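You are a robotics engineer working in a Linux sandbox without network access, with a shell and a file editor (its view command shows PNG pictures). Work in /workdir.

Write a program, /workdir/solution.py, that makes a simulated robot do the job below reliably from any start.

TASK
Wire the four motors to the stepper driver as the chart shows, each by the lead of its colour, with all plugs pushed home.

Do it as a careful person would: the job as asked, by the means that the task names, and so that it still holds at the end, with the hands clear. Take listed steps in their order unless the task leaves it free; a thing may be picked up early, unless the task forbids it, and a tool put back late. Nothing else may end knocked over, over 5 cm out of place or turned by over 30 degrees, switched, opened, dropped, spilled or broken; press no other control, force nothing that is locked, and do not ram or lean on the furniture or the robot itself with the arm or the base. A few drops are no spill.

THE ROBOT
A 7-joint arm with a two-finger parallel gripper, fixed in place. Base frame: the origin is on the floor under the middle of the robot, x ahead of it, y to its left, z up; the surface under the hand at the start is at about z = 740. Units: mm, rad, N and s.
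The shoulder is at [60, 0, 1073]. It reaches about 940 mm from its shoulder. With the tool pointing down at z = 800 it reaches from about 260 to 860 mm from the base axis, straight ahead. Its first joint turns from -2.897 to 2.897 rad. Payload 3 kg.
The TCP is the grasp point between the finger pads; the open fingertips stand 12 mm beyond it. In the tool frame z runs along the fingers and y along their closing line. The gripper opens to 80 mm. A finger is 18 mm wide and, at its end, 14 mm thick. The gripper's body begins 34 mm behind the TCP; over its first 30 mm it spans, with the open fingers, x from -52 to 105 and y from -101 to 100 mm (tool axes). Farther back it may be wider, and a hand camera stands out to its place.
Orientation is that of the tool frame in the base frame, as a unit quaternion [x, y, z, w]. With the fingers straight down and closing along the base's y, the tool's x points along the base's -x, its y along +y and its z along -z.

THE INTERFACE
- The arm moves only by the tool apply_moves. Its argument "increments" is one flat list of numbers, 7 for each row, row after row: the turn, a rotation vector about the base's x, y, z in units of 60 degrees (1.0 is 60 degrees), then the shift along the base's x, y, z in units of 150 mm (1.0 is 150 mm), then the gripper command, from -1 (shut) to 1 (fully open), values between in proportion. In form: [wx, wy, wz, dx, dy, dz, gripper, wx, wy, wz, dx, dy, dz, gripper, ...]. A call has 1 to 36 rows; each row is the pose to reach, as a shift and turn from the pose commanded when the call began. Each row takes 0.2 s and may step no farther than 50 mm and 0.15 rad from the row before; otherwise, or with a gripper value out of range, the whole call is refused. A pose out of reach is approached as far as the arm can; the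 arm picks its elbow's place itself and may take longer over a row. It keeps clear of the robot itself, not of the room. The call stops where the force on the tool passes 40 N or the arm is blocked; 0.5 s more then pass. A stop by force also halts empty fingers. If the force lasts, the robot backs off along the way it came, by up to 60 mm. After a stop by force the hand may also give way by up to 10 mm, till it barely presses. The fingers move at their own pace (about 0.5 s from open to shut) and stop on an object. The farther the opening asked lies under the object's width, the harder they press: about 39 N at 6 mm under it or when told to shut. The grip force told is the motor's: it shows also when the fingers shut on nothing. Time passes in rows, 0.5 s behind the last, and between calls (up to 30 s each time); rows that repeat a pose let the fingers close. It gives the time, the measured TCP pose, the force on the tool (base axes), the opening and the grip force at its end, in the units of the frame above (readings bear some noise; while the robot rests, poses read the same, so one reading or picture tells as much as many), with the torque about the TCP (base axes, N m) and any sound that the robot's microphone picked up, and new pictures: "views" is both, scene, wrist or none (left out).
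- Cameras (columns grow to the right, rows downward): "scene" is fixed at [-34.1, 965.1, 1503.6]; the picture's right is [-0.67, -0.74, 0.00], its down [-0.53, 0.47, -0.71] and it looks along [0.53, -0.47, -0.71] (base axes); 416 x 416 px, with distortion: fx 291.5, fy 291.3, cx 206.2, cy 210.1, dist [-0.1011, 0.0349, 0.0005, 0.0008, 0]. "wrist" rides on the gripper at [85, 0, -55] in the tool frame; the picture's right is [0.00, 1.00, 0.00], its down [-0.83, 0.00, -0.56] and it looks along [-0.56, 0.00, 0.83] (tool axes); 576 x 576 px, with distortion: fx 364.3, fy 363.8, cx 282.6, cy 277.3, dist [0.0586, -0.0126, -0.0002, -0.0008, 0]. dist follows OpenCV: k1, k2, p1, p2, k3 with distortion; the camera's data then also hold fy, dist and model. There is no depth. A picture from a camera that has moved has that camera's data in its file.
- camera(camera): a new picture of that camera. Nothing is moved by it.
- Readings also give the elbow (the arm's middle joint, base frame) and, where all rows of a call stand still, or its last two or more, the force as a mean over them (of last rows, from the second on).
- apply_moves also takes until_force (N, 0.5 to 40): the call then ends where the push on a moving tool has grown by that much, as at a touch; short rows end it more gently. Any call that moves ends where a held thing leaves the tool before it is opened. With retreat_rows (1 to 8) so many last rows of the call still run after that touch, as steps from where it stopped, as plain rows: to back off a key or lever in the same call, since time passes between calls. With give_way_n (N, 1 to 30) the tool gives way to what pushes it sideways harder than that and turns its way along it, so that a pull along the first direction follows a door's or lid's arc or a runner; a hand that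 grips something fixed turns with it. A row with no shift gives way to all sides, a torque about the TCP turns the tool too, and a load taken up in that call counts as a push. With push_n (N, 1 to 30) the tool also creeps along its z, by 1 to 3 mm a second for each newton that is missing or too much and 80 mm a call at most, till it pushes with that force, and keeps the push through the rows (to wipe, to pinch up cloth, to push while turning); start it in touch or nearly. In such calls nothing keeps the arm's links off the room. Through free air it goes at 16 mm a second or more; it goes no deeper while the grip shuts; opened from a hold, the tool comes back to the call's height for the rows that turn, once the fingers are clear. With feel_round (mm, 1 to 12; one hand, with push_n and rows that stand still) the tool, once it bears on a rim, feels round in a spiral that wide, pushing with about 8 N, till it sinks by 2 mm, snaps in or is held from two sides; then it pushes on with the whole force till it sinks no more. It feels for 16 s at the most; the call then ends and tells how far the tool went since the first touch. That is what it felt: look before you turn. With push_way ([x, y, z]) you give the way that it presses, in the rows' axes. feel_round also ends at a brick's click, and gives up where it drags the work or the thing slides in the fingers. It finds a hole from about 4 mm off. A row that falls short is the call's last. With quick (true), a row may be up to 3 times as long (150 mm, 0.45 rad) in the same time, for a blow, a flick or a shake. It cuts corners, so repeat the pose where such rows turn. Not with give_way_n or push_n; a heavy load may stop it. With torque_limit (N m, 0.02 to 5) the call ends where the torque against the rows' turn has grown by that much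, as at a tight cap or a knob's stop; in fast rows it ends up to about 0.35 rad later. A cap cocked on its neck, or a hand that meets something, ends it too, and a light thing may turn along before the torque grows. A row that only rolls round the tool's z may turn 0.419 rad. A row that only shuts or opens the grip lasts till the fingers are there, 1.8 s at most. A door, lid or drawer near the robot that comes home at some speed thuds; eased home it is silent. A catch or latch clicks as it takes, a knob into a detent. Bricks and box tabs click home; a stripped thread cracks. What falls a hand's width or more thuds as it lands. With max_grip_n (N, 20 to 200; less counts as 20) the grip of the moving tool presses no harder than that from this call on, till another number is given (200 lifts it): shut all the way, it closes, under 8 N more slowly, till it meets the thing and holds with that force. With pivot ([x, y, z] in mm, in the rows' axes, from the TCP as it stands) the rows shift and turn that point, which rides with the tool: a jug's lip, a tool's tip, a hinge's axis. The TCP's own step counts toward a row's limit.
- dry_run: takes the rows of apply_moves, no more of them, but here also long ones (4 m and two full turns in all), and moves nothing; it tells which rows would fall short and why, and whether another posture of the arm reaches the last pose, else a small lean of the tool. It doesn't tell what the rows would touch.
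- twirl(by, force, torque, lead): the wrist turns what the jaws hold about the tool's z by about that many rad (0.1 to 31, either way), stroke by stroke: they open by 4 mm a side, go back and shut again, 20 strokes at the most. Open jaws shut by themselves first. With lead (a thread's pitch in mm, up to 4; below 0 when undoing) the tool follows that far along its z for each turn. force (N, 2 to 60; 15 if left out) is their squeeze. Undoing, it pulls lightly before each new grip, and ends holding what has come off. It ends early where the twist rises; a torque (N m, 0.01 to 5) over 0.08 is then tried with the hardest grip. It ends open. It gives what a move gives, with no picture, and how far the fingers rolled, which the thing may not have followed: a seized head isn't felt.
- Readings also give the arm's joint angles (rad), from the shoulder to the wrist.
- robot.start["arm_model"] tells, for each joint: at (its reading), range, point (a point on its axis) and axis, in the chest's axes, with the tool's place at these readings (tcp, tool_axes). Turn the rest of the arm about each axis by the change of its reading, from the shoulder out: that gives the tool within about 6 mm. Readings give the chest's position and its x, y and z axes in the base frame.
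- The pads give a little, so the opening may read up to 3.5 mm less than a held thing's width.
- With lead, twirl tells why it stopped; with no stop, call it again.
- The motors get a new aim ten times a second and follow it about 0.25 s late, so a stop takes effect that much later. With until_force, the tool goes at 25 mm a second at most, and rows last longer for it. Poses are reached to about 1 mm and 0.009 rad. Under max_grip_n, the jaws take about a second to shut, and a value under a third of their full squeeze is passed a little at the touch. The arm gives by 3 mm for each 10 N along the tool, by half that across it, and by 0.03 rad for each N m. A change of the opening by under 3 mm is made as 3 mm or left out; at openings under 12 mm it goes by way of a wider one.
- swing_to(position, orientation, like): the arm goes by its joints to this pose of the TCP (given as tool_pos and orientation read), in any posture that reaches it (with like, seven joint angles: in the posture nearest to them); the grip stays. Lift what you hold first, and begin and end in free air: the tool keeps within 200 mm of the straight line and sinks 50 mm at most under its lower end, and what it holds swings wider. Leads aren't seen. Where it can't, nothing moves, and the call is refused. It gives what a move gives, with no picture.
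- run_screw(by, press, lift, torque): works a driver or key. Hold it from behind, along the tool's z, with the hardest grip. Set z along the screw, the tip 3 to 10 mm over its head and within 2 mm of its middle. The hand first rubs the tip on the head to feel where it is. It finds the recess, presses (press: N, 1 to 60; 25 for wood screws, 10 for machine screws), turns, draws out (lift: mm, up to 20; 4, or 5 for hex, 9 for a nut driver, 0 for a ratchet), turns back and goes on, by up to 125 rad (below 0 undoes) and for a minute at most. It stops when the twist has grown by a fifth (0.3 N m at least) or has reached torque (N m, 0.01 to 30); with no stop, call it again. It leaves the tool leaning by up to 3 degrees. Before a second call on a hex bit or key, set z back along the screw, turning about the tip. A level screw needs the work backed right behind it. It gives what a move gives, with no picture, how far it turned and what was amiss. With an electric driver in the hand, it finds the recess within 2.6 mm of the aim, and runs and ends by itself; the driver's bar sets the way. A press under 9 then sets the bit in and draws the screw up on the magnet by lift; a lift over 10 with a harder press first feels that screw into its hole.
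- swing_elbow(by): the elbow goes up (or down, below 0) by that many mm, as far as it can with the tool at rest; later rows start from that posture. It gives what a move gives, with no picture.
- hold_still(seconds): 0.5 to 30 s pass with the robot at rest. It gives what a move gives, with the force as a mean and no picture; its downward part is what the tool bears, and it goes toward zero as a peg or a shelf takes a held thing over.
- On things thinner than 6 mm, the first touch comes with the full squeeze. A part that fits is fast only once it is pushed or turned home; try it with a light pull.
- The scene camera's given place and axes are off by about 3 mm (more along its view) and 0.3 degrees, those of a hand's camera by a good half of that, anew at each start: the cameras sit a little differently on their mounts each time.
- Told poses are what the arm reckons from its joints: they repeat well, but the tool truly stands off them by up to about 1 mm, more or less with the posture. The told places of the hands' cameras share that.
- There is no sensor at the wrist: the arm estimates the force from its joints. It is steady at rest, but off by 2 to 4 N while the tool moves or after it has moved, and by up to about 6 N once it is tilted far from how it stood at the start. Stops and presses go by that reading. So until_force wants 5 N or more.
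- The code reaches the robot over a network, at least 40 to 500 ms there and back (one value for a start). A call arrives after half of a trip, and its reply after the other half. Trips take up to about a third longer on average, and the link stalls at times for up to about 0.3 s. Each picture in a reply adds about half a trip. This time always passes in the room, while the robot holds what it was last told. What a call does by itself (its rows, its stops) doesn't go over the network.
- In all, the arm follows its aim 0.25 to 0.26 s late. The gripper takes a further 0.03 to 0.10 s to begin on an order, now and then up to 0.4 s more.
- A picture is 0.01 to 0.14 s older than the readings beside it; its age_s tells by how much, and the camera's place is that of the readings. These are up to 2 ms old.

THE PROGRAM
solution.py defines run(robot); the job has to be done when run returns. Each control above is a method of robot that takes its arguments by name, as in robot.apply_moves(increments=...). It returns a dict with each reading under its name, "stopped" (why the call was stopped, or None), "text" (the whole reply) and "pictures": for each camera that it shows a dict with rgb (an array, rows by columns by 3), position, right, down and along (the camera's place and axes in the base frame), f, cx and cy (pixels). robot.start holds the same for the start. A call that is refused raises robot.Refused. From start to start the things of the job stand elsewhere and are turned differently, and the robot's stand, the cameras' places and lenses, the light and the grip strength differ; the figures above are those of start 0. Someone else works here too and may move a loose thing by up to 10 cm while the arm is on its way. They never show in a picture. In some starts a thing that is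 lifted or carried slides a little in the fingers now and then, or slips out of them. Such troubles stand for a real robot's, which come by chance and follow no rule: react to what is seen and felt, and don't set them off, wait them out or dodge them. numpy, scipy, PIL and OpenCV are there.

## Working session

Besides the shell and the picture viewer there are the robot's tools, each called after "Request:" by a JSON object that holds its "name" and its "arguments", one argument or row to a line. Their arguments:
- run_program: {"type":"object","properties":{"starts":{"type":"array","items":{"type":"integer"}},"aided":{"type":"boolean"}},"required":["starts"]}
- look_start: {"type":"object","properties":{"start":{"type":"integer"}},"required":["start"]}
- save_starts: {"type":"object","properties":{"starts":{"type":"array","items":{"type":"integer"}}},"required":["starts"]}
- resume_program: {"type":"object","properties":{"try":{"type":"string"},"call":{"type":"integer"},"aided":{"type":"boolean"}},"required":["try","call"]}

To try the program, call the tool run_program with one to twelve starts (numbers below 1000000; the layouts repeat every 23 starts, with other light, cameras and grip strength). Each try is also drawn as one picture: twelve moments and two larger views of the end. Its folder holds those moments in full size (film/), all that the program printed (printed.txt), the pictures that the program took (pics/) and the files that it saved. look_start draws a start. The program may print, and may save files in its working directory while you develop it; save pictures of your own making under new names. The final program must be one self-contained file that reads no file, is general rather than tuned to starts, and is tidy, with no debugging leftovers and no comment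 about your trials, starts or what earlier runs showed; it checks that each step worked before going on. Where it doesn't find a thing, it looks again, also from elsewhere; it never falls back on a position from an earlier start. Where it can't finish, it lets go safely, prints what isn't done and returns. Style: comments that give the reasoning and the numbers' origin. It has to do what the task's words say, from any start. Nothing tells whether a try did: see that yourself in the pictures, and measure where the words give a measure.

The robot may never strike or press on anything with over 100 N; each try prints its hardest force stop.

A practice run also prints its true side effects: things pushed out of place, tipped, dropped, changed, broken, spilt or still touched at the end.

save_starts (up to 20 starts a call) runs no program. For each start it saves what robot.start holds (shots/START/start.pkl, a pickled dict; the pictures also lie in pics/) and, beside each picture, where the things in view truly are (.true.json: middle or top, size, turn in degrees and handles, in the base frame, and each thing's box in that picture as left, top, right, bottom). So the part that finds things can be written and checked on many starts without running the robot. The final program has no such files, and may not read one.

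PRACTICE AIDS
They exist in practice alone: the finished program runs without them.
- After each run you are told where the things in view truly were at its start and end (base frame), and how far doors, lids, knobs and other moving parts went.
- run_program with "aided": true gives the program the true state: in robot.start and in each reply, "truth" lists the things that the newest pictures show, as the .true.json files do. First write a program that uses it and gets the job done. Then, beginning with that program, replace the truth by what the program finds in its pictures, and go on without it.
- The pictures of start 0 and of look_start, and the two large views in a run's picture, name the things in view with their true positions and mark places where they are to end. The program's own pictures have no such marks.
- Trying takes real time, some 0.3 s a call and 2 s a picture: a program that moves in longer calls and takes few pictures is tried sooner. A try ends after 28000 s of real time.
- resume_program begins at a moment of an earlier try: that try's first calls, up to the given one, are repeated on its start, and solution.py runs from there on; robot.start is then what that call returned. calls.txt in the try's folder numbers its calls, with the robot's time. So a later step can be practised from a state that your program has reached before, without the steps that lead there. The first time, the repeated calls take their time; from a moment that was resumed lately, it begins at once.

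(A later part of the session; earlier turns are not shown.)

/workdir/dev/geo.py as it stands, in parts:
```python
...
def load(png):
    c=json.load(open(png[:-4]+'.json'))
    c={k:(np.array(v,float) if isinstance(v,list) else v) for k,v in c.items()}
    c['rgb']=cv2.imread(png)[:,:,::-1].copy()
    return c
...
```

Request:
{"name": "run_program", "arguments": {
  "starts": [460,461,462,464,466,471,472,473,475,478,479,480]
}}

```text
start 460: the program ran to its end; ended at 610 s after 275 calls; force stops 0; side effects: none; picture: runs/027_start460/film.png
truly, at the start (base frame, mm): motor lead middle [410.0, 432.0, 744.0]; lead plug middle [438.0, 559.0, 747.0], turned -30.0 degrees; lead plug middle [499.0, 520.0, 747.0], turned -31.0 degrees; motor lead middle [478.0, 378.0, 744.0]; lead plug middle [553.0, 478.0, 747.0], turned -56.0 degrees; lead plug middle [600.0, 423.0, 747.0], turned -51.0 degrees; motor lead middle [603.0, 245.0, 743.0]; lead plug middle [640.0, 367.0, 747.0], turned -33.0 degrees; lead plug middle [700.0, 328.0, 747.0], turned -33.0 degrees; motor lead middle [167.0, 625.0, 743.0]; lead plug middle [277.0, 691.0, 747.0], turned -75.0 degrees; lead plug middle [295.0, 621.0, 747.0], turned -75.0 degrees
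truly, at the end (base frame, mm): motor lead middle [345.0, 587.0, 755.0]; lead plug middle [333.0, 750.0, 772.0], turned -45.0 degrees; lead plug middle [509.0, 573.0, 772.0], turned -45.0 degrees; motor lead middle [348.0, 565.0, 755.0]; lead plug middle [396.0, 686.0, 772.0], turned -45.0 degrees; lead plug middle [474.0, 609.0, 772.0], turned -45.0 degrees; motor lead middle [518.0, 399.0, 755.0]; lead plug middle [545.0, 538.0, 772.0], turned -45.0 degrees; lead plug middle [658.0, 425.0, 772.0], turned -45.0 degrees; motor lead middle [569.0, 354.0, 756.0]; lead plug middle [580.0, 502.0, 772.0], turned -45.0 degrees; lead plug middle [722.0, 361.0, 772.0], turned -45.0 degrees
All eight plugs are home.

start 461: the program ran to its end; ended at 516 s after 233 calls; force stops 0; side effects: none; picture: runs/027_start461/film.png
truly, at the start (base frame, mm): motor lead middle [365.0, 496.0, 743.0]; lead plug middle [443.0, 605.0, 747.0], turned -75.0 degrees; lead plug middle [461.0, 536.0, 747.0], turned -75.0 degrees; motor lead middle [494.0, 330.0, 743.0]; lead plug middle [577.0, 426.0, 747.0], turned -61.0 degrees; lead plug middle [616.0, 366.0, 747.0], turned -54.0 degrees; motor lead middle [409.0, 294.0, 744.0]; lead plug middle [526.0, 351.0, 747.0], turned -76.0 degrees; lead plug middle [530.0, 290.0, 749.0], turned -75.0 degrees; motor lead middle [251.0, 417.0, 741.0]; lead plug middle [260.0, 544.0, 747.0], turned -20.0 degrees; lead plug middle [327.0, 519.0, 747.0], turned -20.0 degrees
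truly, at the end (base frame, mm): motor lead middle [394.0, 544.0, 755.0]; lead plug middle [368.0, 715.0, 772.0], turned -45.0 degrees; lead plug middle [545.0, 538.0, 772.0], turned -45.0 degrees; motor lead middle [384.0, 529.0, 755.0]; lead plug middle [431.0, 651.0, 772.0], turned -45.0 degrees; lead plug middle [509.0, 573.0, 772.0], turned -45.0 degrees; motor lead middle [553.0, 363.0, 755.0]; lead plug middle [580.0, 502.0, 772.0], turned -45.0 degrees; lead plug middle [693.0, 389.0, 772.0], turned -45.0 degrees; motor lead middle [604.0, 318.0, 756.0]; lead plug middle [616.0, 467.0, 772.0], turned -45.0 degrees; lead plug middle [757.0, 326.0, 772.0], turned -45.0 degrees
All eight plugs are home.

start 462: the program ran to its end; ended at 759 s after 304 calls; force stops 0; side effects: none; picture: runs/027_start462/film.png
truly, at the start (base frame, mm): motor lead middle [380.0, 318.0, 745.0]; lead plug middle [382.0, 446.0, 747.0], turned -17.0 degrees; lead plug middle [450.0, 424.0, 747.0], turned -18.0 degrees; motor lead middle [385.0, 279.0, 744.0]; lead plug middle [479.0, 362.0, 747.0], turned -65.0 degrees; lead plug middle [513.0, 300.0, 747.0], turned -66.0 degrees; motor lead middle [376.0, 136.0, 740.0]; lead plug middle [444.0, 241.0, 747.0], turned -51.0 degrees; lead plug middle [488.0, 195.0, 747.0], turned -46.0 degrees; motor lead middle [157.0, 462.0, 743.0]; lead plug middle [202.0, 581.0, 747.0], turned -37.0 degrees; lead plug middle [259.0, 538.0, 747.0], turned -37.0 degrees
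truly, at the end (base frame, mm): motor lead middle [310.0, 481.0, 755.0]; lead plug middle [297.0, 644.0, 772.0], turned -45.0 degrees; lead plug middle [474.0, 467.0, 772.0], turned -45.0 degrees; motor lead middle [311.0, 462.0, 755.0]; lead plug middle [361.0, 580.0, 772.0], turned -45.0 degrees; lead plug middle [439.0, 503.0, 772.0], turned -45.0 degrees; motor lead middle [484.0, 291.0, 755.0]; motor lead middle [534.0, 247.0, 756.0]
All eight plugs are home.

start 464: the program ran to its end; ended at 554 s after 246 calls; force stops 0; side effects: none; picture: runs/027_start464/film.png
truly, at the start (base frame, mm): motor lead middle [349.0, 304.0, 743.0]; lead plug middle [361.0, 431.0, 747.0], turned -22.0 degrees; lead plug middle [428.0, 405.0, 747.0], turned -22.0 degrees; motor lead middle [481.0, 179.0, 743.0]; lead plug middle [475.0, 306.0, 747.0], turned -14.0 degrees; lead plug middle [545.0, 289.0, 747.0], turned -14.0 degrees; motor lead middle [548.0, 92.0, 743.0]; lead plug middle [634.0, 186.0, 747.0], turned -59.0 degrees; lead plug middle [671.0, 124.0, 747.0], turned -59.0 degrees; motor lead middle [313.0, 459.0, 743.0]; lead plug middle [372.0, 570.0, 747.0], turned -42.0 degrees; lead plug middle [426.0, 522.0, 747.0], turned -42.0 degrees
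truly, at the end (base frame, mm): motor lead middle [346.0, 446.0, 756.0]; lead plug middle [333.0, 608.0, 772.0], turned -45.0 degrees; lead plug middle [510.0, 432.0, 772.0], turned -45.0 degrees; motor lead middle [348.0, 423.0, 756.0]; lead plug middle [396.0, 545.0, 772.0], turned -45.0 degrees; lead plug middle [474.0, 467.0, 772.0], turned -45.0 degrees; motor lead middle [518.0, 257.0, 755.0]; lead plug middle [545.0, 396.0, 772.0], turned -45.0 degrees; lead plug middle [658.0, 283.0, 772.0], turned -45.0 degrees; motor lead middle [568.0, 212.0, 756.0]; lead plug middle [580.0, 361.0, 772.0], turned -45.0 degrees; lead plug middle [722.0, 219.0, 772.0], turned -45.0 degrees
All eight plugs are home.

start 466: the program ran to its end; ended at 630 s after 273 calls; force stops 0; side effects: none; picture: runs/027_start466/film.png
truly, at the start (base frame, mm): motor lead middle [458.0, 391.0, 745.0]; lead plug middle [492.0, 504.0, 747.0], turned -35.0 degrees; lead plug middle [556.0, 483.0, 747.0], turned -40.0 degrees; motor lead middle [461.0, 276.0, 743.0]; lead plug middle [509.0, 395.0, 747.0], turned -38.0 degrees; lead plug middle [565.0, 350.0, 747.0], turned -38.0 degrees; motor lead middle [586.0, 168.0, 743.0]; lead plug middle [639.0, 285.0, 747.0], turned -41.0 degrees; lead plug middle [694.0, 238.0, 747.0], turned -41.0 degrees; motor lead middle [368.0, 429.0, 743.0]; lead plug middle [374.0, 562.0, 747.0], turned -16.0 degrees; lead plug middle [429.0, 531.0, 747.0], turned -10.0 degrees
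truly, at the end (base frame, mm): motor lead middle [416.0, 519.0, 758.0]; lead plug middle [580.0, 503.0, 772.0], turned 135.0 degrees; lead plug middle [403.0, 679.0, 772.0], turned 135.0 degrees; motor lead middle [418.0, 496.0, 756.0]; lead plug middle [467.0, 616.0, 772.0], turned -45.0 degrees; lead plug middle [545.0, 538.0, 772.0], turned -45.0 degrees; motor lead middle [589.0, 328.0, 755.0]; lead plug middle [616.0, 467.0, 772.0], turned -45.0 degrees; motor lead middle [640.0, 283.0, 756.0]; lead plug middle [651.0, 432.0, 772.0], turned -45.0 degrees
All eight plugs are home.

start 471: the program ran to its end; ended at 546 s after 235 calls; force stops 0; side effects: none; picture: runs/027_start471/film.png
truly, at the start (base frame, mm): motor lead middle [293.0, 299.0, 743.0]; lead plug middle [372.0, 401.0, 747.0], turned -57.0 degrees; lead plug middle [435.0, 293.0, 747.0], turned -80.0 degrees; motor lead middle [412.0, 288.0, 744.0]; lead plug middle [431.0, 407.0, 747.0], turned -34.0 degrees; lead plug middle [521.0, 376.0, 747.0], turned -38.0 degrees; motor lead middle [436.0, 130.0, 743.0]; lead plug middle [470.0, 253.0, 747.0], turned -32.0 degrees; lead plug middle [531.0, 215.0, 747.0], turned -32.0 degrees; motor lead middle [68.0, 470.0, 742.0]; lead plug middle [163.0, 555.0, 747.0], turned -65.0 degrees; lead plug middle [194.0, 490.0, 747.0], turned -64.0 degrees
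truly, at the end (base frame, mm): motor lead middle [275.0, 516.0, 755.0]; lead plug middle [262.0, 679.0, 772.0], turned -45.0 degrees; lead plug middle [439.0, 503.0, 772.0], turned -45.0 degrees; motor lead middle [276.0, 497.0, 755.0]; lead plug middle [325.0, 616.0, 772.0], turned -45.0 degrees; lead plug middle [403.0, 538.0, 772.0], turned -45.0 degrees; motor lead middle [447.0, 328.0, 755.0]; lead plug middle [474.0, 467.0, 772.0], turned -45.0 degrees; lead plug middle [587.0, 354.0, 772.0], turned -45.0 degrees; motor lead middle [498.0, 283.0, 756.0]; lead plug middle [510.0, 432.0, 772.0], turned -45.0 degrees; lead plug middle [651.0, 290.0, 772.0], turned -45.0 degrees
All eight plugs are home.

start 472: the program ran to its end; ended at 567 s after 257 calls; force stops 0; side effects: none; picture: runs/027_start472/film.png
truly, at the start (base frame, mm): motor lead middle [304.0, 493.0, 744.0]; lead plug middle [367.0, 603.0, 747.0], turned -48.0 degrees; lead plug middle [415.0, 550.0, 747.0], turned -48.0 degrees; motor lead middle [364.0, 406.0, 743.0]; lead plug middle [458.0, 494.0, 747.0], turned -63.0 degrees; lead plug middle [490.0, 429.0, 747.0], turned -63.0 degrees; motor lead middle [413.0, 318.0, 743.0]; lead plug middle [521.0, 386.0, 747.0], turned -75.0 degrees; lead plug middle [540.0, 316.0, 747.0], turned -75.0 degrees; motor lead middle [184.0, 483.0, 741.0]; lead plug middle [252.0, 591.0, 747.0], turned -48.0 degrees; lead plug middle [300.0, 537.0, 747.0], turned -48.0 degrees
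truly, at the end (base frame, mm): motor lead middle [310.0, 623.0, 754.0]; lead plug middle [297.0, 785.0, 772.0], turned -45.0 degrees; lead plug middle [474.0, 609.0, 772.0], turned -45.0 degrees; motor lead middle [313.0, 599.0, 756.0]; lead plug middle [361.0, 722.0, 772.0], turned -45.0 degrees; lead plug middle [439.0, 644.0, 772.0], turned -45.0 degrees; motor lead middle [483.0, 434.0, 755.0]; lead plug middle [510.0, 573.0, 772.0], turned -45.0 degrees; motor lead middle [534.0, 389.0, 756.0]; lead plug middle [545.0, 538.0, 772.0], turned -45.0 degrees
All eight plugs are home.

start 473: the program ran to its end; ended at 484 s after 219 calls; force stops 0; side effects: none; picture: runs/027_start473/film.png
truly, at the start (base frame, mm): motor lead middle [298.0, 473.0, 743.0]; lead plug middle [375.0, 566.0, 747.0], turned -58.0 degrees; lead plug middle [425.0, 513.0, 747.0], turned -63.0 degrees; motor lead middle [337.0, 343.0, 743.0]; lead plug middle [375.0, 465.0, 747.0], turned -34.0 degrees; lead plug middle [435.0, 425.0, 747.0], turned -34.0 degrees; motor lead middle [388.0, 235.0, 743.0]; lead plug middle [460.0, 341.0, 747.0], turned -51.0 degrees; lead plug middle [505.0, 285.0, 747.0], turned -51.0 degrees; motor lead middle [236.0, 549.0, 743.0]; lead plug middle [313.0, 667.0, 747.0], turned -45.0 degrees; lead plug middle [329.0, 603.0, 747.0], turned -32.0 degrees; dice pack middle [757.0, 219.0, 749.0], turned -41.0 degrees; badge tin middle [813.0, 276.0, 748.0], turned -55.0 degrees
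truly, at the end (base frame, mm): motor lead middle [274.0, 588.0, 755.0]; lead plug middle [262.0, 750.0, 772.0], turned -45.0 degrees; lead plug middle [438.0, 573.0, 772.0], turned -45.0 degrees; motor lead middle [277.0, 564.0, 756.0]; lead plug middle [325.0, 686.0, 772.0], turned -45.0 degrees; lead plug middle [403.0, 609.0, 772.0], turned -45.0 degrees; motor lead middle [447.0, 399.0, 755.0]; motor lead middle [498.0, 354.0, 756.0]
All eight plugs are home.

start 475: the program ran to its end; ended at 638 s after 289 calls; force stops 0; side effects: none; picture: runs/027_start475/film.png
truly, at the start (base frame, mm): motor lead middle [400.0, 338.0, 743.0]; lead plug middle [465.0, 448.0, 747.0], turned -47.0 degrees; lead plug middle [514.0, 396.0, 747.0], turned -47.0 degrees; motor lead middle [525.0, 215.0, 744.0]; lead plug middle [546.0, 338.0, 747.0], turned -25.0 degrees; lead plug middle [602.0, 316.0, 747.0], turned -24.0 degrees; motor lead middle [586.0, 206.0, 744.0]; lead plug middle [715.0, 251.0, 747.0], turned -82.0 degrees; lead plug middle [701.0, 173.0, 747.0], turned -86.0 degrees; motor lead middle [285.0, 416.0, 743.0]; lead plug middle [323.0, 539.0, 747.0], turned -33.0 degrees; lead plug middle [383.0, 499.0, 747.0], turned -33.0 degrees
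truly, at the end (base frame, mm): motor lead middle [381.0, 481.0, 755.0]; lead plug middle [368.0, 644.0, 772.0], turned -45.0 degrees; lead plug middle [545.0, 467.0, 772.0], turned -45.0 degrees; motor lead middle [381.0, 461.0, 756.0]; lead plug middle [432.0, 580.0, 772.0], turned -45.0 degrees; lead plug middle [510.0, 502.0, 772.0], turned -45.0 degrees; motor lead middle [553.0, 296.0, 751.0]; lead plug middle [580.0, 432.0, 772.0], turned -45.0 degrees; lead plug middle [694.0, 318.0, 772.0], turned -45.0 degrees; motor lead middle [605.0, 248.0, 755.0]; lead plug middle [616.0, 396.0, 772.0], turned -45.0 degrees; lead plug middle [757.0, 255.0, 772.0], turned -45.0 degrees
All eight plugs are home.

start 478: the program ran to its end; ended at 551 s after 261 calls; force stops 0; side effects: none; picture: runs/027_start478/film.png
truly, at the start (base frame, mm): motor lead middle [258.0, 508.0, 743.0]; lead plug middle [355.0, 592.0, 747.0], turned -66.0 degrees; lead plug middle [385.0, 526.0, 747.0], turned -66.0 degrees; motor lead middle [504.0, 275.0, 744.0]; lead plug middle [530.0, 412.0, 747.0], turned -22.0 degrees; lead plug middle [589.0, 355.0, 747.0], turned -21.0 degrees; motor lead middle [446.0, 228.0, 744.0]; lead plug middle [539.0, 318.0, 747.0], turned -61.0 degrees; lead plug middle [567.0, 256.0, 747.0], turned -59.0 degrees; motor lead middle [204.0, 495.0, 745.0]; lead plug middle [195.0, 623.0, 747.0], turned -12.0 degrees; lead plug middle [267.0, 605.0, 747.0], turned -14.0 degrees
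truly, at the end (base frame, mm): motor lead middle [311.0, 551.0, 756.0]; lead plug middle [297.0, 715.0, 772.0], turned -45.0 degrees; lead plug middle [474.0, 538.0, 772.0], turned -45.0 degrees; motor lead middle [320.0, 537.0, 761.0]; lead plug middle [361.0, 651.0, 772.0], turned 135.0 degrees; lead plug middle [439.0, 573.0, 772.0], turned 135.0 degrees; motor lead middle [482.0, 366.0, 752.0]; lead plug middle [509.0, 503.0, 772.0], turned -45.0 degrees; lead plug middle [623.0, 389.0, 772.0], turned -45.0 degrees; motor lead middle [534.0, 319.0, 755.0]; lead plug middle [545.0, 467.0, 772.0], turned -45.0 degrees; lead plug middle [686.0, 326.0, 772.0], turned -45.0 degrees
All eight plugs are home.

start 479: the program ran to its end; ended at 523 s after 251 calls; force stops 0; side effects: none; picture: runs/027_start479/film.png
truly, at the start (base frame, mm): motor lead middle [381.0, 419.0, 743.0]; lead plug middle [463.0, 517.0, 747.0], turned -56.0 degrees; lead plug middle [503.0, 457.0, 747.0], turned -56.0 degrees; motor lead middle [544.0, 247.0, 743.0]; lead plug middle [555.0, 373.0, 747.0], turned -23.0 degrees; lead plug middle [622.0, 349.0, 747.0], turned -23.0 degrees; motor lead middle [540.0, 168.0, 745.0]; lead plug middle [632.0, 253.0, 747.0], turned -63.0 degrees; lead plug middle [667.0, 192.0, 747.0], turned -67.0 degrees; motor lead middle [207.0, 498.0, 743.0]; lead plug middle [233.0, 623.0, 747.0], turned -28.0 degrees; lead plug middle [297.0, 589.0, 747.0], turned -28.0 degrees
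truly, at the end (base frame, mm): motor lead middle [345.0, 517.0, 755.0]; lead plug middle [332.0, 679.0, 772.0], turned -45.0 degrees; lead plug middle [509.0, 502.0, 772.0], turned -45.0 degrees; motor lead middle [345.0, 497.0, 756.0]; lead plug middle [396.0, 616.0, 772.0], turned -45.0 degrees; lead plug middle [474.0, 538.0, 772.0], turned -45.0 degrees; motor lead middle [518.0, 328.0, 755.0]; motor lead middle [569.0, 283.0, 755.0]; lead plug middle [722.0, 290.0, 772.0], turned -45.0 degrees
All eight plugs are home.

start 480: the program ran to its end; ended at 627 s after 265 calls; force stops 0; side effects: none; picture: runs/027_start480/film.png
truly, at the start (base frame, mm): motor lead middle [435.0, 467.0, 744.0]; lead plug middle [415.0, 594.0, 747.0], turned -6.0 degrees; lead plug middle [481.0, 584.0, 747.0], turned -5.0 degrees; motor lead middle [476.0, 381.0, 744.0]; lead plug middle [567.0, 469.0, 747.0], turned -62.0 degrees; lead plug middle [602.0, 405.0, 747.0], turned -61.0 degrees; motor lead middle [521.0, 174.0, 743.0]; lead plug middle [548.0, 299.0, 747.0], turned -29.0 degrees; lead plug middle [611.0, 264.0, 747.0], turned -29.0 degrees; motor lead middle [274.0, 549.0, 743.0]; lead plug middle [304.0, 673.0, 747.0], turned -30.0 degrees; lead plug middle [366.0, 637.0, 747.0], turned -30.0 degrees
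truly, at the end (base frame, mm): motor lead middle [346.0, 587.0, 755.0]; lead plug middle [332.0, 750.0, 772.0], turned -45.0 degrees; lead plug middle [509.0, 573.0, 772.0], turned -46.0 degrees; motor lead middle [348.0, 565.0, 755.0]; lead plug middle [396.0, 686.0, 772.0], turned -45.0 degrees; lead plug middle [474.0, 609.0, 772.0], turned -45.0 degrees; motor lead middle [518.0, 399.0, 755.0]; lead plug middle [545.0, 538.0, 772.0], turned -45.0 degrees; lead plug middle [658.0, 425.0, 772.0], turned -45.0 degrees; motor lead middle [569.0, 353.0, 756.0]; lead plug middle [580.0, 502.0, 772.0], turned -45.0 degrees; lead plug middle [722.0, 361.0, 772.0], turned -45.0 degrees
All eight plugs are home.
```

```bash
cd /workdir && cat > dev/ends.py <<'EOF'
import sys,glob,cv2,numpy as np
run=sys.argv[1]; rows=[]
for s in sys.argv[2].split(','):
    fs=sorted(glob.glob(f'runs/{run}_start{s}/pics/*_wrist.png'))[-4:]
    ims=[cv2.resize(cv2.rotate(cv2.imread(f),cv2.ROTATE_180)[170:400,100:490],None,fx=1,fy=1) for f in fs[::-1]]
    row=np.concatenate(ims,1); cv2.putText(row,s,(4,20),0,0.7,(255,0,255),2); rows.append(row)
cv2.imwrite('dev/a.png',np.concatenate(rows,0))
EOF
python dev/ends.py 027 462,466,472,473,479; cat runs/027_start462/printed.txt
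```

```text
All eight plugs are home.
```

View /workdir/dev/a.png

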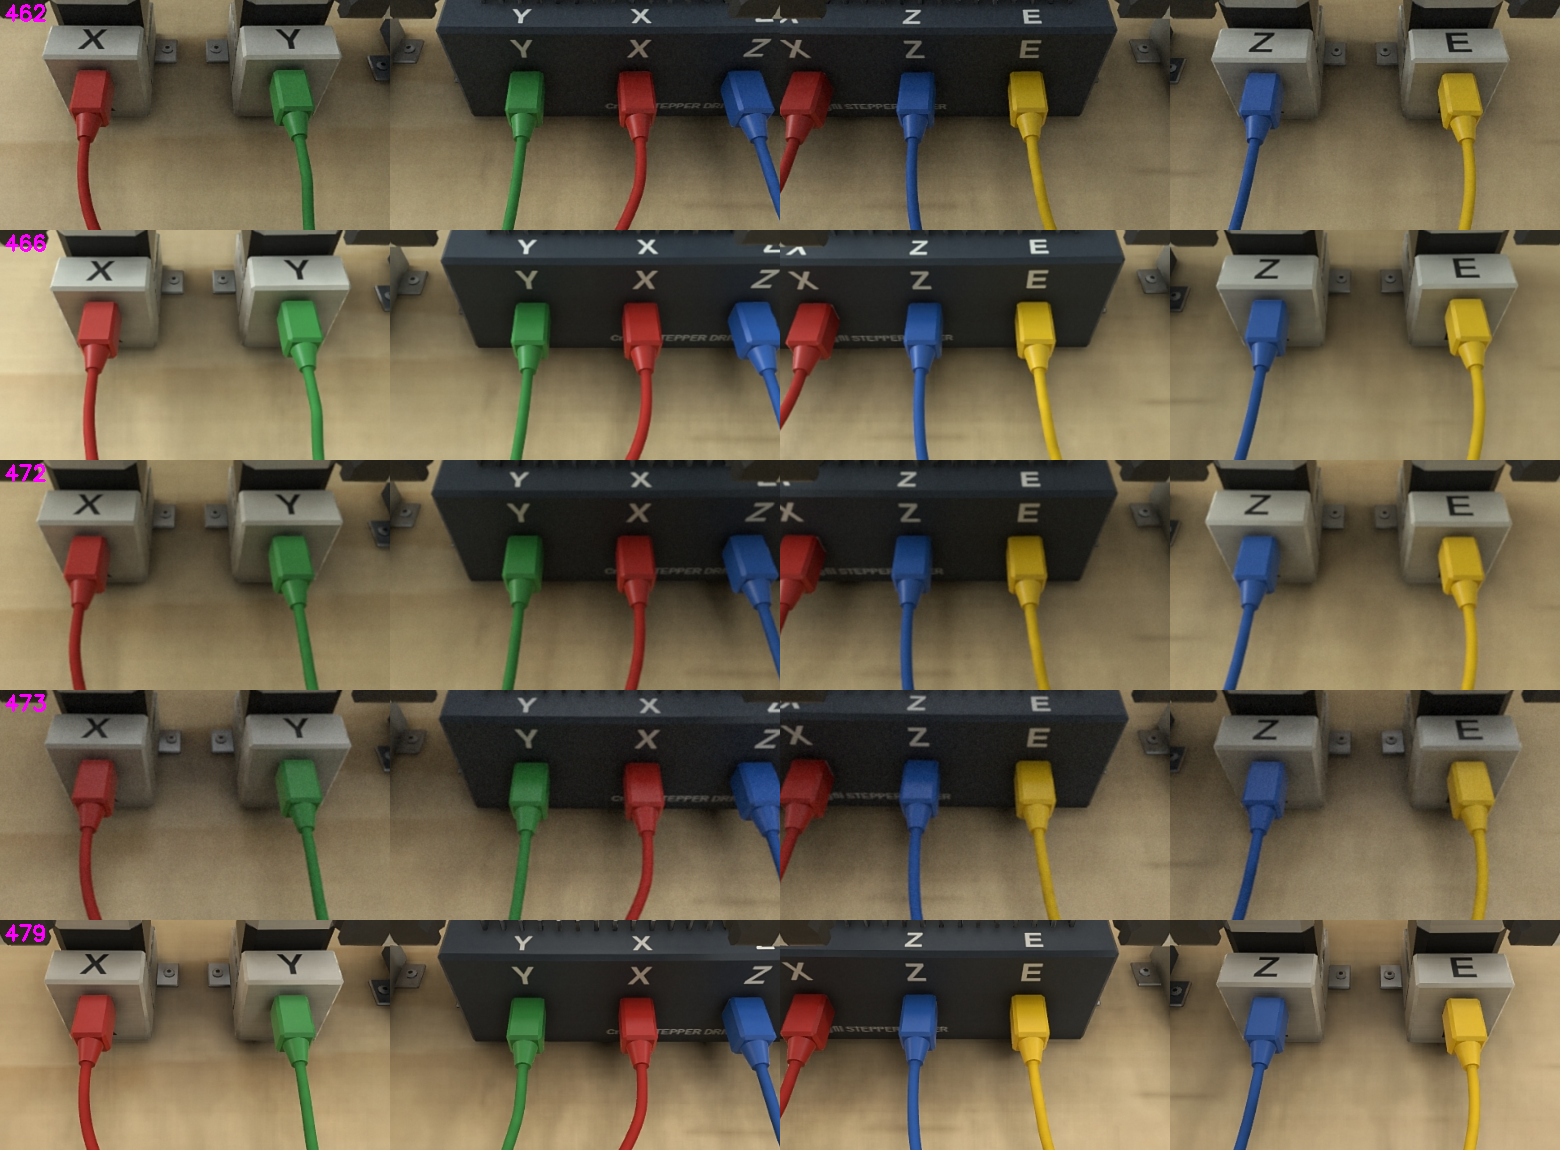

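View /workdir/runs/027_start466/film.png

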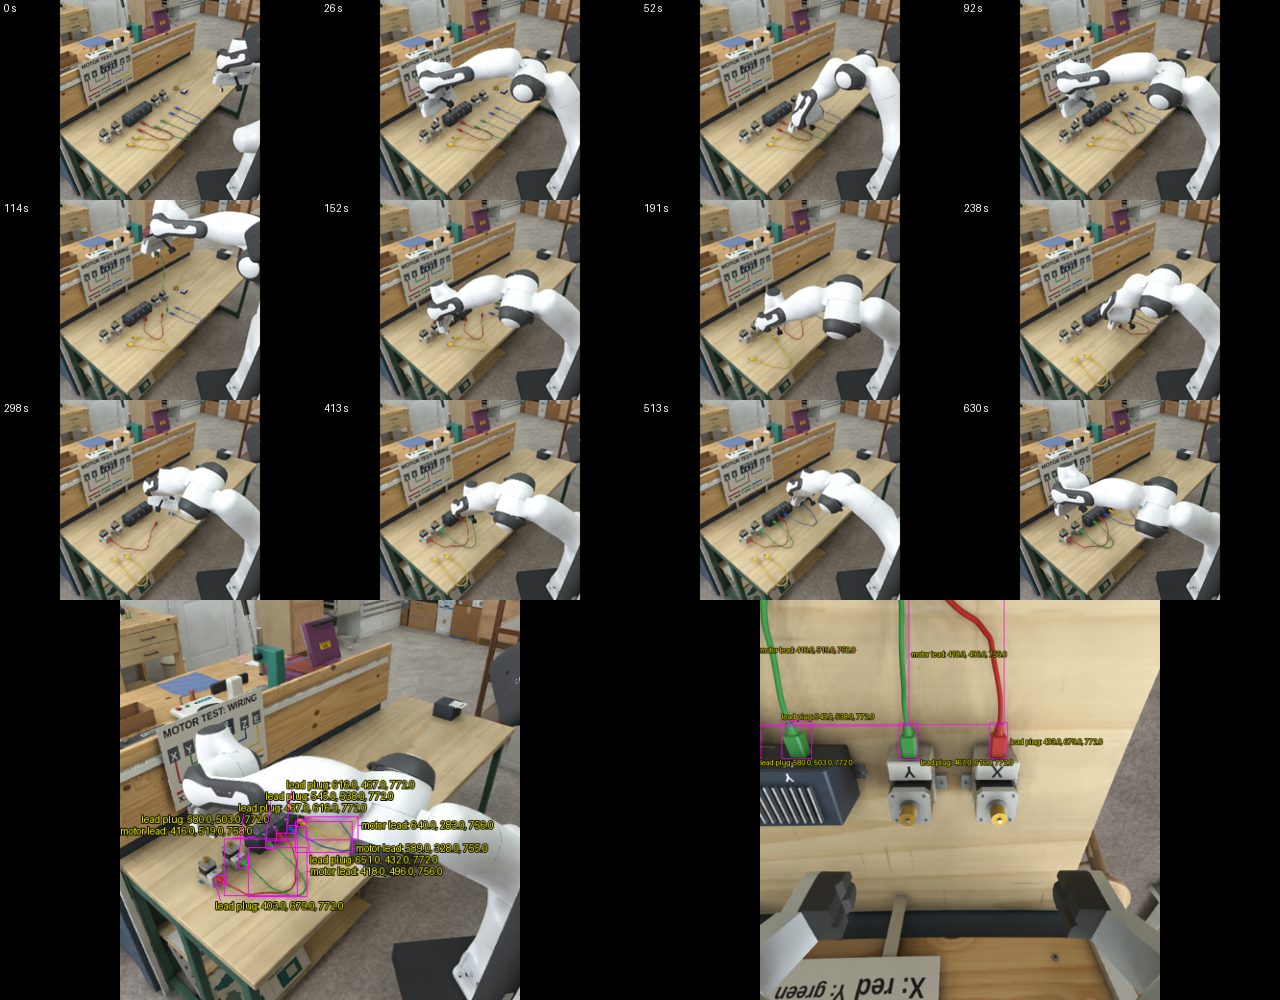

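Request:
{"name": "run_program", "arguments": {
  "starts": [463,465,467,468,469,470,474,476,477,481,482,501]
}}

```text
start 463: the program ran to its end; ended at 520 s after 239 calls; force stops 0; side effects: none; picture: runs/028_start463/film.png
truly, at the start (base frame, mm): motor lead middle [443.0, 235.0, 744.0]; lead plug middle [515.0, 341.0, 747.0], turned -51.0 degrees; lead plug middle [561.0, 285.0, 747.0], turned -50.0 degrees; motor lead middle [525.0, 236.0, 743.0]; lead plug middle [605.0, 335.0, 747.0], turned -55.0 degrees; lead plug middle [646.0, 276.0, 747.0], turned -56.0 degrees; motor lead middle [610.0, 59.0, 743.0]; lead plug middle [619.0, 187.0, 747.0], turned -20.0 degrees; lead plug middle [687.0, 162.0, 747.0], turned -20.0 degrees; motor lead middle [338.0, 467.0, 743.0]; lead plug middle [357.0, 594.0, 747.0], turned -25.0 degrees; lead plug middle [422.0, 563.0, 747.0], turned -25.0 degrees
truly, at the end (base frame, mm): motor lead middle [417.0, 445.0, 756.0]; lead plug middle [403.0, 609.0, 772.0], turned -45.0 degrees; lead plug middle [580.0, 432.0, 772.0], turned -45.0 degrees; motor lead middle [419.0, 423.0, 756.0]; lead plug middle [467.0, 545.0, 772.0], turned -45.0 degrees; lead plug middle [545.0, 467.0, 772.0], turned -45.0 degrees; motor lead middle [589.0, 257.0, 755.0]; lead plug middle [616.0, 396.0, 772.0], turned -45.0 degrees; lead plug middle [729.0, 283.0, 772.0], turned -45.0 degrees; motor lead middle [643.0, 209.0, 756.0]; lead plug middle [651.0, 361.0, 772.0], turned -45.0 degrees; lead plug middle [792.0, 220.0, 772.0], turned -45.0 degrees
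All eight plugs are home.

start 465: the program ran to its end; ended at 441 s after 207 calls; force stops 0; side effects: none; picture: runs/028_start465/film.png
truly, at the start (base frame, mm): motor lead middle [353.0, 426.0, 743.0]; lead plug middle [423.0, 533.0, 747.0], turned -45.0 degrees; lead plug middle [469.0, 478.0, 747.0], turned -50.0 degrees; motor lead middle [426.0, 344.0, 743.0]; lead plug middle [503.0, 446.0, 747.0], turned -54.0 degrees; lead plug middle [546.0, 388.0, 747.0], turned -54.0 degrees; motor lead middle [453.0, 168.0, 743.0]; lead plug middle [539.0, 263.0, 747.0], turned -59.0 degrees; lead plug middle [577.0, 201.0, 747.0], turned -59.0 degrees; motor lead middle [246.0, 410.0, 744.0]; lead plug middle [265.0, 543.0, 747.0], turned -17.0 degrees; lead plug middle [304.0, 510.0, 747.0], turned -11.0 degrees
truly, at the end (base frame, mm): motor lead middle [346.0, 516.0, 756.0]; lead plug middle [333.0, 679.0, 772.0], turned -45.0 degrees; lead plug middle [509.0, 503.0, 772.0], turned -46.0 degrees; motor lead middle [348.0, 493.0, 756.0]; lead plug middle [396.0, 615.0, 772.0], turned -45.0 degrees; lead plug middle [474.0, 538.0, 772.0], turned -45.0 degrees; motor lead middle [518.0, 328.0, 755.0]; lead plug middle [545.0, 467.0, 772.0], turned -45.0 degrees; lead plug middle [658.0, 354.0, 772.0], turned -45.0 degrees; motor lead middle [569.0, 283.0, 756.0]; lead plug middle [580.0, 432.0, 772.0], turned -45.0 degrees; lead plug middle [722.0, 290.0, 772.0], turned -45.0 degrees
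All eight plugs are home.

start 467: the program ran to its end; ended at 512 s after 219 calls; force stops 0; side effects: none; picture: runs/028_start467/film.png
truly, at the start (base frame, mm): motor lead middle [354.0, 429.0, 743.0]; lead plug middle [446.0, 519.0, 747.0], turned -62.0 degrees; lead plug middle [480.0, 455.0, 747.0], turned -62.0 degrees; motor lead middle [557.0, 281.0, 743.0]; lead plug middle [556.0, 408.0, 747.0], turned -16.0 degrees; lead plug middle [625.0, 388.0, 747.0], turned -16.0 degrees; motor lead middle [694.0, 172.0, 743.0]; lead plug middle [721.0, 297.0, 747.0], turned -29.0 degrees; lead plug middle [784.0, 262.0, 747.0], turned -29.0 degrees; motor lead middle [202.0, 486.0, 742.0]; lead plug middle [288.0, 580.0, 747.0], turned -59.0 degrees; lead plug middle [326.0, 519.0, 747.0], turned -59.0 degrees
truly, at the end (base frame, mm): motor lead middle [381.0, 551.0, 755.0]; lead plug middle [368.0, 715.0, 772.0], turned -45.0 degrees; lead plug middle [545.0, 538.0, 772.0], turned -45.0 degrees; motor lead middle [381.0, 532.0, 756.0]; lead plug middle [432.0, 651.0, 772.0], turned -45.0 degrees; lead plug middle [509.0, 573.0, 772.0], turned -45.0 degrees; motor lead middle [553.0, 363.0, 755.0]; motor lead middle [604.0, 318.0, 756.0]; lead plug middle [757.0, 325.0, 772.0], turned -45.0 degrees
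All eight plugs are home.

start 468: the program ran to its end; ended at 571 s after 240 calls; force stops 0; side effects: none; picture: runs/028_start468/film.png
truly, at the start (base frame, mm): motor lead middle [291.0, 485.0, 743.0]; lead plug middle [398.0, 548.0, 747.0], turned -82.0 degrees; lead plug middle [422.0, 473.0, 747.0], turned -78.0 degrees; motor lead middle [537.0, 273.0, 743.0]; lead plug middle [527.0, 400.0, 747.0], turned -12.0 degrees; lead plug middle [597.0, 386.0, 747.0], turned -12.0 degrees; motor lead middle [594.0, 220.0, 745.0]; lead plug middle [700.0, 292.0, 747.0], turned -72.0 degrees; lead plug middle [721.0, 223.0, 747.0], turned -72.0 degrees; motor lead middle [205.0, 505.0, 744.0]; lead plug middle [303.0, 586.0, 747.0], turned -70.0 degrees; lead plug middle [333.0, 516.0, 747.0], turned -68.0 degrees
truly, at the end (base frame, mm): motor lead middle [346.0, 516.0, 756.0]; lead plug middle [333.0, 679.0, 772.0], turned -45.0 degrees; lead plug middle [509.0, 503.0, 772.0], turned -45.0 degrees; motor lead middle [346.0, 496.0, 756.0]; lead plug middle [396.0, 616.0, 772.0], turned -45.0 degrees; lead plug middle [474.0, 538.0, 772.0], turned -45.0 degrees; motor lead middle [518.0, 327.0, 755.0]; motor lead middle [571.0, 279.0, 758.0]; lead plug middle [722.0, 290.0, 772.0], turned -45.0 degrees
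All eight plugs are home.

start 469: the program ran to its end; ended at 480 s after 204 calls; force stops 0; side effects: none; picture: runs/028_start469/film.png
truly, at the start (base frame, mm): motor lead middle [363.0, 366.0, 743.0]; lead plug middle [404.0, 487.0, 747.0], turned -35.0 degrees; lead plug middle [463.0, 445.0, 747.0], turned -35.0 degrees; motor lead middle [479.0, 251.0, 743.0]; lead plug middle [522.0, 371.0, 747.0], turned -36.0 degrees; lead plug middle [580.0, 328.0, 747.0], turned -36.0 degrees; motor lead middle [564.0, 126.0, 743.0]; lead plug middle [567.0, 254.0, 747.0], turned -18.0 degrees; lead plug middle [636.0, 232.0, 747.0], turned -18.0 degrees; motor lead middle [203.0, 400.0, 742.0]; lead plug middle [235.0, 523.0, 747.0], turned -31.0 degrees; lead plug middle [297.0, 486.0, 747.0], turned -31.0 degrees
truly, at the end (base frame, mm): motor lead middle [346.0, 516.0, 756.0]; lead plug middle [333.0, 679.0, 772.0], turned -45.0 degrees; lead plug middle [509.0, 503.0, 772.0], turned -45.0 degrees; motor lead middle [348.0, 493.0, 756.0]; lead plug middle [396.0, 616.0, 772.0], turned -45.0 degrees; lead plug middle [474.0, 538.0, 772.0], turned -45.0 degrees; motor lead middle [518.0, 328.0, 755.0]; lead plug middle [545.0, 467.0, 772.0], turned -45.0 degrees; lead plug middle [658.0, 354.0, 772.0], turned -45.0 degrees; motor lead middle [569.0, 283.0, 756.0]; lead plug middle [580.0, 432.0, 772.0], turned -45.0 degrees; lead plug middle [722.0, 290.0, 772.0], turned -45.0 degrees
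All eight plugs are home.

start 470: the program ran to its end; ended at 546 s after 249 calls; force stops 0; side effects: none; picture: runs/028_start470/film.png
truly, at the start (base frame, mm): motor lead middle [247.0, 420.0, 743.0]; lead plug middle [329.0, 518.0, 747.0], turned -56.0 degrees; lead plug middle [369.0, 458.0, 747.0], turned -56.0 degrees; motor lead middle [358.0, 367.0, 743.0]; lead plug middle [437.0, 467.0, 747.0], turned -55.0 degrees; lead plug middle [479.0, 408.0, 747.0], turned -54.0 degrees; motor lead middle [314.0, 230.0, 742.0]; lead plug middle [372.0, 344.0, 747.0], turned -43.0 degrees; lead plug middle [425.0, 294.0, 747.0], turned -43.0 degrees; motor lead middle [108.0, 564.0, 743.0]; lead plug middle [208.0, 643.0, 747.0], turned -68.0 degrees; lead plug middle [235.0, 576.0, 747.0], turned -68.0 degrees
truly, at the end (base frame, mm): motor lead middle [240.0, 551.0, 756.0]; lead plug middle [227.0, 715.0, 772.0], turned -45.0 degrees; lead plug middle [403.0, 538.0, 772.0], turned -45.0 degrees; motor lead middle [240.0, 532.0, 756.0]; lead plug middle [290.0, 651.0, 772.0], turned -45.0 degrees; lead plug middle [368.0, 573.0, 772.0], turned -45.0 degrees; motor lead middle [463.0, 318.0, 756.0]; lead plug middle [616.0, 325.0, 772.0], turned -45.0 degrees
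All eight plugs are home.

start 474: the program ran to its end; ended at 510 s after 207 calls; force stops 0; side effects: none; picture: runs/028_start474/film.png
truly, at the start (base frame, mm): motor lead middle [268.0, 445.0, 743.0]; lead plug middle [375.0, 514.0, 747.0], turned -74.0 degrees; lead plug middle [395.0, 445.0, 747.0], turned -74.0 degrees; motor lead middle [443.0, 330.0, 743.0]; lead plug middle [536.0, 418.0, 747.0], turned -63.0 degrees; lead plug middle [569.0, 354.0, 747.0], turned -63.0 degrees; motor lead middle [590.0, 220.0, 743.0]; lead plug middle [670.0, 320.0, 747.0], turned -55.0 degrees; lead plug middle [711.0, 261.0, 747.0], turned -55.0 degrees; motor lead middle [205.0, 592.0, 743.0]; lead plug middle [302.0, 675.0, 747.0], turned -66.0 degrees; lead plug middle [332.0, 610.0, 747.0], turned -66.0 degrees
truly, at the end (base frame, mm): motor lead middle [311.0, 551.0, 756.0]; lead plug middle [297.0, 715.0, 772.0], turned -45.0 degrees; lead plug middle [474.0, 538.0, 772.0], turned -45.0 degrees; motor lead middle [313.0, 528.0, 756.0]; lead plug middle [361.0, 651.0, 772.0], turned -45.0 degrees; lead plug middle [439.0, 573.0, 772.0], turned -45.0 degrees; motor lead middle [483.0, 363.0, 755.0]; lead plug middle [509.0, 502.0, 772.0], turned -45.0 degrees; lead plug middle [623.0, 389.0, 772.0], turned -45.0 degrees; motor lead middle [534.0, 319.0, 756.0]; lead plug middle [545.0, 467.0, 772.0], turned -45.0 degrees; lead plug middle [686.0, 325.0, 772.0], turned -45.0 degrees
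All eight plugs are home.

start 476: the program ran to its end; ended at 560 s after 241 calls; force stops 0; side effects: none; picture: runs/028_start476/film.png
truly, at the start (base frame, mm): motor lead middle [377.0, 295.0, 743.0]; lead plug middle [435.0, 409.0, 747.0], turned -44.0 degrees; lead plug middle [487.0, 359.0, 747.0], turned -44.0 degrees; motor lead middle [470.0, 163.0, 743.0]; lead plug middle [476.0, 291.0, 747.0], turned -19.0 degrees; lead plug middle [544.0, 267.0, 747.0], turned -19.0 degrees; motor lead middle [534.0, 130.0, 745.0]; lead plug middle [609.0, 218.0, 747.0], turned -64.0 degrees; lead plug middle [659.0, 182.0, 747.0], turned -57.0 degrees; motor lead middle [228.0, 525.0, 743.0]; lead plug middle [341.0, 583.0, 747.0], turned -79.0 degrees; lead plug middle [355.0, 513.0, 747.0], turned -79.0 degrees
truly, at the end (base frame, mm): motor lead middle [345.0, 446.0, 755.0]; lead plug middle [333.0, 609.0, 772.0], turned -45.0 degrees; lead plug middle [509.0, 432.0, 772.0], turned -45.0 degrees; motor lead middle [348.0, 422.0, 756.0]; lead plug middle [396.0, 545.0, 772.0], turned -45.0 degrees; lead plug middle [474.0, 467.0, 772.0], turned -45.0 degrees; motor lead middle [518.0, 257.0, 755.0]; lead plug middle [545.0, 396.0, 772.0], turned -45.0 degrees; lead plug middle [658.0, 283.0, 772.0], turned -45.0 degrees; motor lead middle [570.0, 211.0, 756.0]; lead plug middle [580.0, 361.0, 772.0], turned -45.0 degrees; lead plug middle [722.0, 219.0, 772.0], turned -45.0 degrees
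All eight plugs are home.

start 477: the program ran to its end; ended at 516 s after 222 calls; force stops 0; side effects: none; picture: runs/028_start477/film.png
truly, at the start (base frame, mm): motor lead middle [476.0, 377.0, 743.0]; lead plug middle [563.0, 470.0, 747.0], turned -59.0 degrees; lead plug middle [600.0, 408.0, 747.0], turned -59.0 degrees; motor lead middle [572.0, 207.0, 743.0]; lead plug middle [565.0, 335.0, 747.0], turned -13.0 degrees; lead plug middle [635.0, 318.0, 747.0], turned -13.0 degrees; motor lead middle [690.0, 158.0, 743.0]; lead plug middle [693.0, 285.0, 747.0], turned -18.0 degrees; lead plug middle [762.0, 263.0, 747.0], turned -18.0 degrees; motor lead middle [343.0, 500.0, 743.0]; lead plug middle [417.0, 603.0, 747.0], turned -52.0 degrees; lead plug middle [462.0, 547.0, 747.0], turned -52.0 degrees
truly, at the end (base frame, mm): motor lead middle [451.0, 482.0, 756.0]; lead plug middle [439.0, 644.0, 772.0], turned -45.0 degrees; lead plug middle [615.0, 467.0, 772.0], turned -45.0 degrees; motor lead middle [454.0, 458.0, 756.0]; lead plug middle [502.0, 580.0, 772.0], turned -45.0 degrees; lead plug middle [580.0, 502.0, 772.0], turned -45.0 degrees; motor lead middle [624.0, 292.0, 755.0]; lead plug middle [651.0, 432.0, 772.0], turned -45.0 degrees; lead plug middle [764.0, 318.0, 772.0], turned -45.0 degrees; motor lead middle [675.0, 248.0, 755.0]; lead plug middle [686.0, 396.0, 772.0], turned -45.0 degrees; lead plug middle [828.0, 255.0, 772.0], turned -45.0 degrees
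All eight plugs are home.

start 481: the program ran to its end; ended at 626 s after 291 calls; force stops 0; side effects: none; picture: runs/028_start481/film.png
truly, at the start (base frame, mm): motor lead middle [435.0, 397.0, 743.0]; lead plug middle [455.0, 522.0, 747.0], turned -22.0 degrees; lead plug middle [520.0, 493.0, 747.0], turned -29.0 degrees; motor lead middle [532.0, 328.0, 743.0]; lead plug middle [610.0, 429.0, 747.0], turned -55.0 degrees; lead plug middle [652.0, 371.0, 747.0], turned -53.0 degrees; motor lead middle [602.0, 243.0, 743.0]; lead plug middle [686.0, 339.0, 747.0], turned -58.0 degrees; lead plug middle [725.0, 278.0, 747.0], turned -58.0 degrees; motor lead middle [231.0, 567.0, 743.0]; lead plug middle [317.0, 661.0, 747.0], turned -59.0 degrees; lead plug middle [354.0, 599.0, 747.0], turned -59.0 degrees
truly, at the end (base frame, mm): motor lead middle [381.0, 552.0, 756.0]; lead plug middle [368.0, 715.0, 772.0], turned -45.0 degrees; lead plug middle [545.0, 538.0, 772.0], turned -45.0 degrees; motor lead middle [381.0, 532.0, 756.0]; lead plug middle [432.0, 651.0, 772.0], turned -45.0 degrees; lead plug middle [509.0, 573.0, 772.0], turned -45.0 degrees; motor lead middle [554.0, 363.0, 755.0]; motor lead middle [606.0, 316.0, 757.0]; lead plug middle [757.0, 325.0, 772.0], turned -45.0 degrees
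All eight plugs are home.

start 482: the program ran to its end; ended at 587 s after 220 calls; force stops 0; side effects: none; picture: runs/028_start482/film.png
truly, at the start (base frame, mm): motor lead middle [396.0, 464.0, 743.0]; lead plug middle [476.0, 571.0, 747.0], turned -66.0 degrees; lead plug middle [506.0, 505.0, 747.0], turned -66.0 degrees; motor lead middle [585.0, 279.0, 744.0]; lead plug middle [632.0, 397.0, 747.0], turned -41.0 degrees; lead plug middle [686.0, 350.0, 747.0], turned -41.0 degrees; motor lead middle [521.0, 225.0, 743.0]; lead plug middle [628.0, 295.0, 747.0], turned -73.0 degrees; lead plug middle [649.0, 226.0, 747.0], turned -73.0 degrees; motor lead middle [281.0, 436.0, 743.0]; lead plug middle [311.0, 560.0, 747.0], turned -30.0 degrees; lead plug middle [374.0, 523.0, 747.0], turned -30.0 degrees
truly, at the end (base frame, mm): motor lead middle [424.0, 511.0, 756.0]; lead plug middle [403.0, 679.0, 772.0], turned -45.0 degrees; lead plug middle [580.0, 502.0, 772.0], turned -45.0 degrees; motor lead middle [416.0, 499.0, 756.0]; lead plug middle [467.0, 615.0, 772.0], turned -45.0 degrees; lead plug middle [545.0, 538.0, 772.0], turned -45.0 degrees; motor lead middle [589.0, 328.0, 755.0]; lead plug middle [615.0, 467.0, 772.0], turned -45.0 degrees; lead plug middle [729.0, 354.0, 772.0], turned -45.0 degrees; motor lead middle [640.0, 282.0, 756.0]; lead plug middle [651.0, 432.0, 772.0], turned -45.0 degrees; lead plug middle [793.0, 290.0, 772.0], turned -45.0 degrees
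All eight plugs are home.

start 501: the program ran to its end; ended at 633 s after 281 calls; force stops 0; side effects: none; picture: runs/028_start501/film.png
truly, at the start (base frame, mm): motor lead middle [258.0, 508.0, 743.0]; lead plug middle [355.0, 592.0, 747.0], turned -66.0 degrees; lead plug middle [385.0, 526.0, 747.0], turned -66.0 degrees; motor lead middle [504.0, 275.0, 744.0]; lead plug middle [530.0, 412.0, 747.0], turned -22.0 degrees; lead plug middle [589.0, 355.0, 747.0], turned -21.0 degrees; motor lead middle [446.0, 228.0, 744.0]; lead plug middle [539.0, 318.0, 747.0], turned -61.0 degrees; lead plug middle [567.0, 256.0, 747.0], turned -59.0 degrees; motor lead middle [204.0, 494.0, 745.0]; lead plug middle [196.0, 623.0, 747.0], turned -12.0 degrees; lead plug middle [267.0, 605.0, 747.0], turned -14.0 degrees
truly, at the end (base frame, mm): motor lead middle [311.0, 551.0, 756.0]; lead plug middle [297.0, 715.0, 772.0], turned -45.0 degrees; lead plug middle [474.0, 538.0, 772.0], turned -45.0 degrees; motor lead middle [320.0, 537.0, 761.0]; lead plug middle [361.0, 651.0, 772.0], turned 135.0 degrees; lead plug middle [439.0, 573.0, 772.0], turned 134.0 degrees; motor lead middle [483.0, 365.0, 753.0]; lead plug middle [509.0, 503.0, 772.0], turned -45.0 degrees; motor lead middle [534.0, 318.0, 756.0]; lead plug middle [545.0, 467.0, 772.0], turned -45.0 degrees
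All eight plugs are home.
```

```bash
cd /workdir && python dev/ends.py 028 467,468,470,481,501; cat > dev/story.py <<'EOF'
"""Reconstruct what happened in a try from its pictures and calls."""
import sys,glob,json,os; sys.path.insert(0,'dev')
from sol import *; import geo
def story(run):
    fs=sorted(glob.glob(run+'/pics/*_wrist.json')); C=[json.load(open(f)) for f in fs]; N=[int(os.path.basename(f)[:3]) for f in fs]
    last=np.array(C[-1]['position']); prev=np.array(C[-4]['position'])
    out=''; ev=[]
    for c in C:
        h=c['position'][2]-740
        ev.append('S' if abs(h-330)<4 else 'a' if abs(h-180)<4 else 'c' if abs(h-165)<4 or abs(h-190)<3 else 'g' if h<75 else '%d'%h)
    return ev,N,fs
for r in sys.argv[1:]:
    ev,N,fs=story(r); print(r,' '.join(e if e in 'Sac' else '%s#%d'%(e,n) for e,n in zip(ev,N)))
EOF
python dev/story.py runs/024_start301; grep -E "LOST|SLID" runs/024_start301/log.txt; awk '$2>378 && $2<392' runs/024_start301/calls.txt
```

```text
runs/024_start301 425#0 449#1 379#3 139#4 140#6 140#7 138#8 140#10 S S S a a 98#25 g#27 S S S a a 118#55 g#57 S S S a a 117#73 g#76 S S S a a 116#102 g#105 S S S a a 99#120 g#122 S S S a a 98#137 g#140 S S S a a 98#154 g#157 S S S a a 99#171 g#174 77#177 117#183 S S S a a 99#192 g#195 79#198 119#204 S S S a a 99#213 g#215 S S S a a 98#226 g#229 80#232 119#238 S S S a a 117#247 g#249 g#252 114#259 S S S a a 98#267 g#270 76#273 117#279 S S S a a 98#288 g#290 79#293 120#300 S S S a a 98#308 g#310 75#322 117#328 S S S a a 100#337 g#339 80#342 121#350 S S S c c a a 106#360 77#362 125#368 c c c c 519#375
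 385.4   LOST 0.00 stopped in row 3: the held thing left the tool; the commanded pose is now the measured one
 385.4   LOST 0.00 stopped in row 3: the held thing left the tool; the commanded pose is now the measured one
173 378.6 s apply_moves
174 379.8 s apply_moves
175 382.6 s apply_moves
176 384.1 s apply_moves
177 385.4 s apply_moves
178 387.0 s apply_moves
179 387.9 s apply_moves
180 390.1 s apply_moves
```

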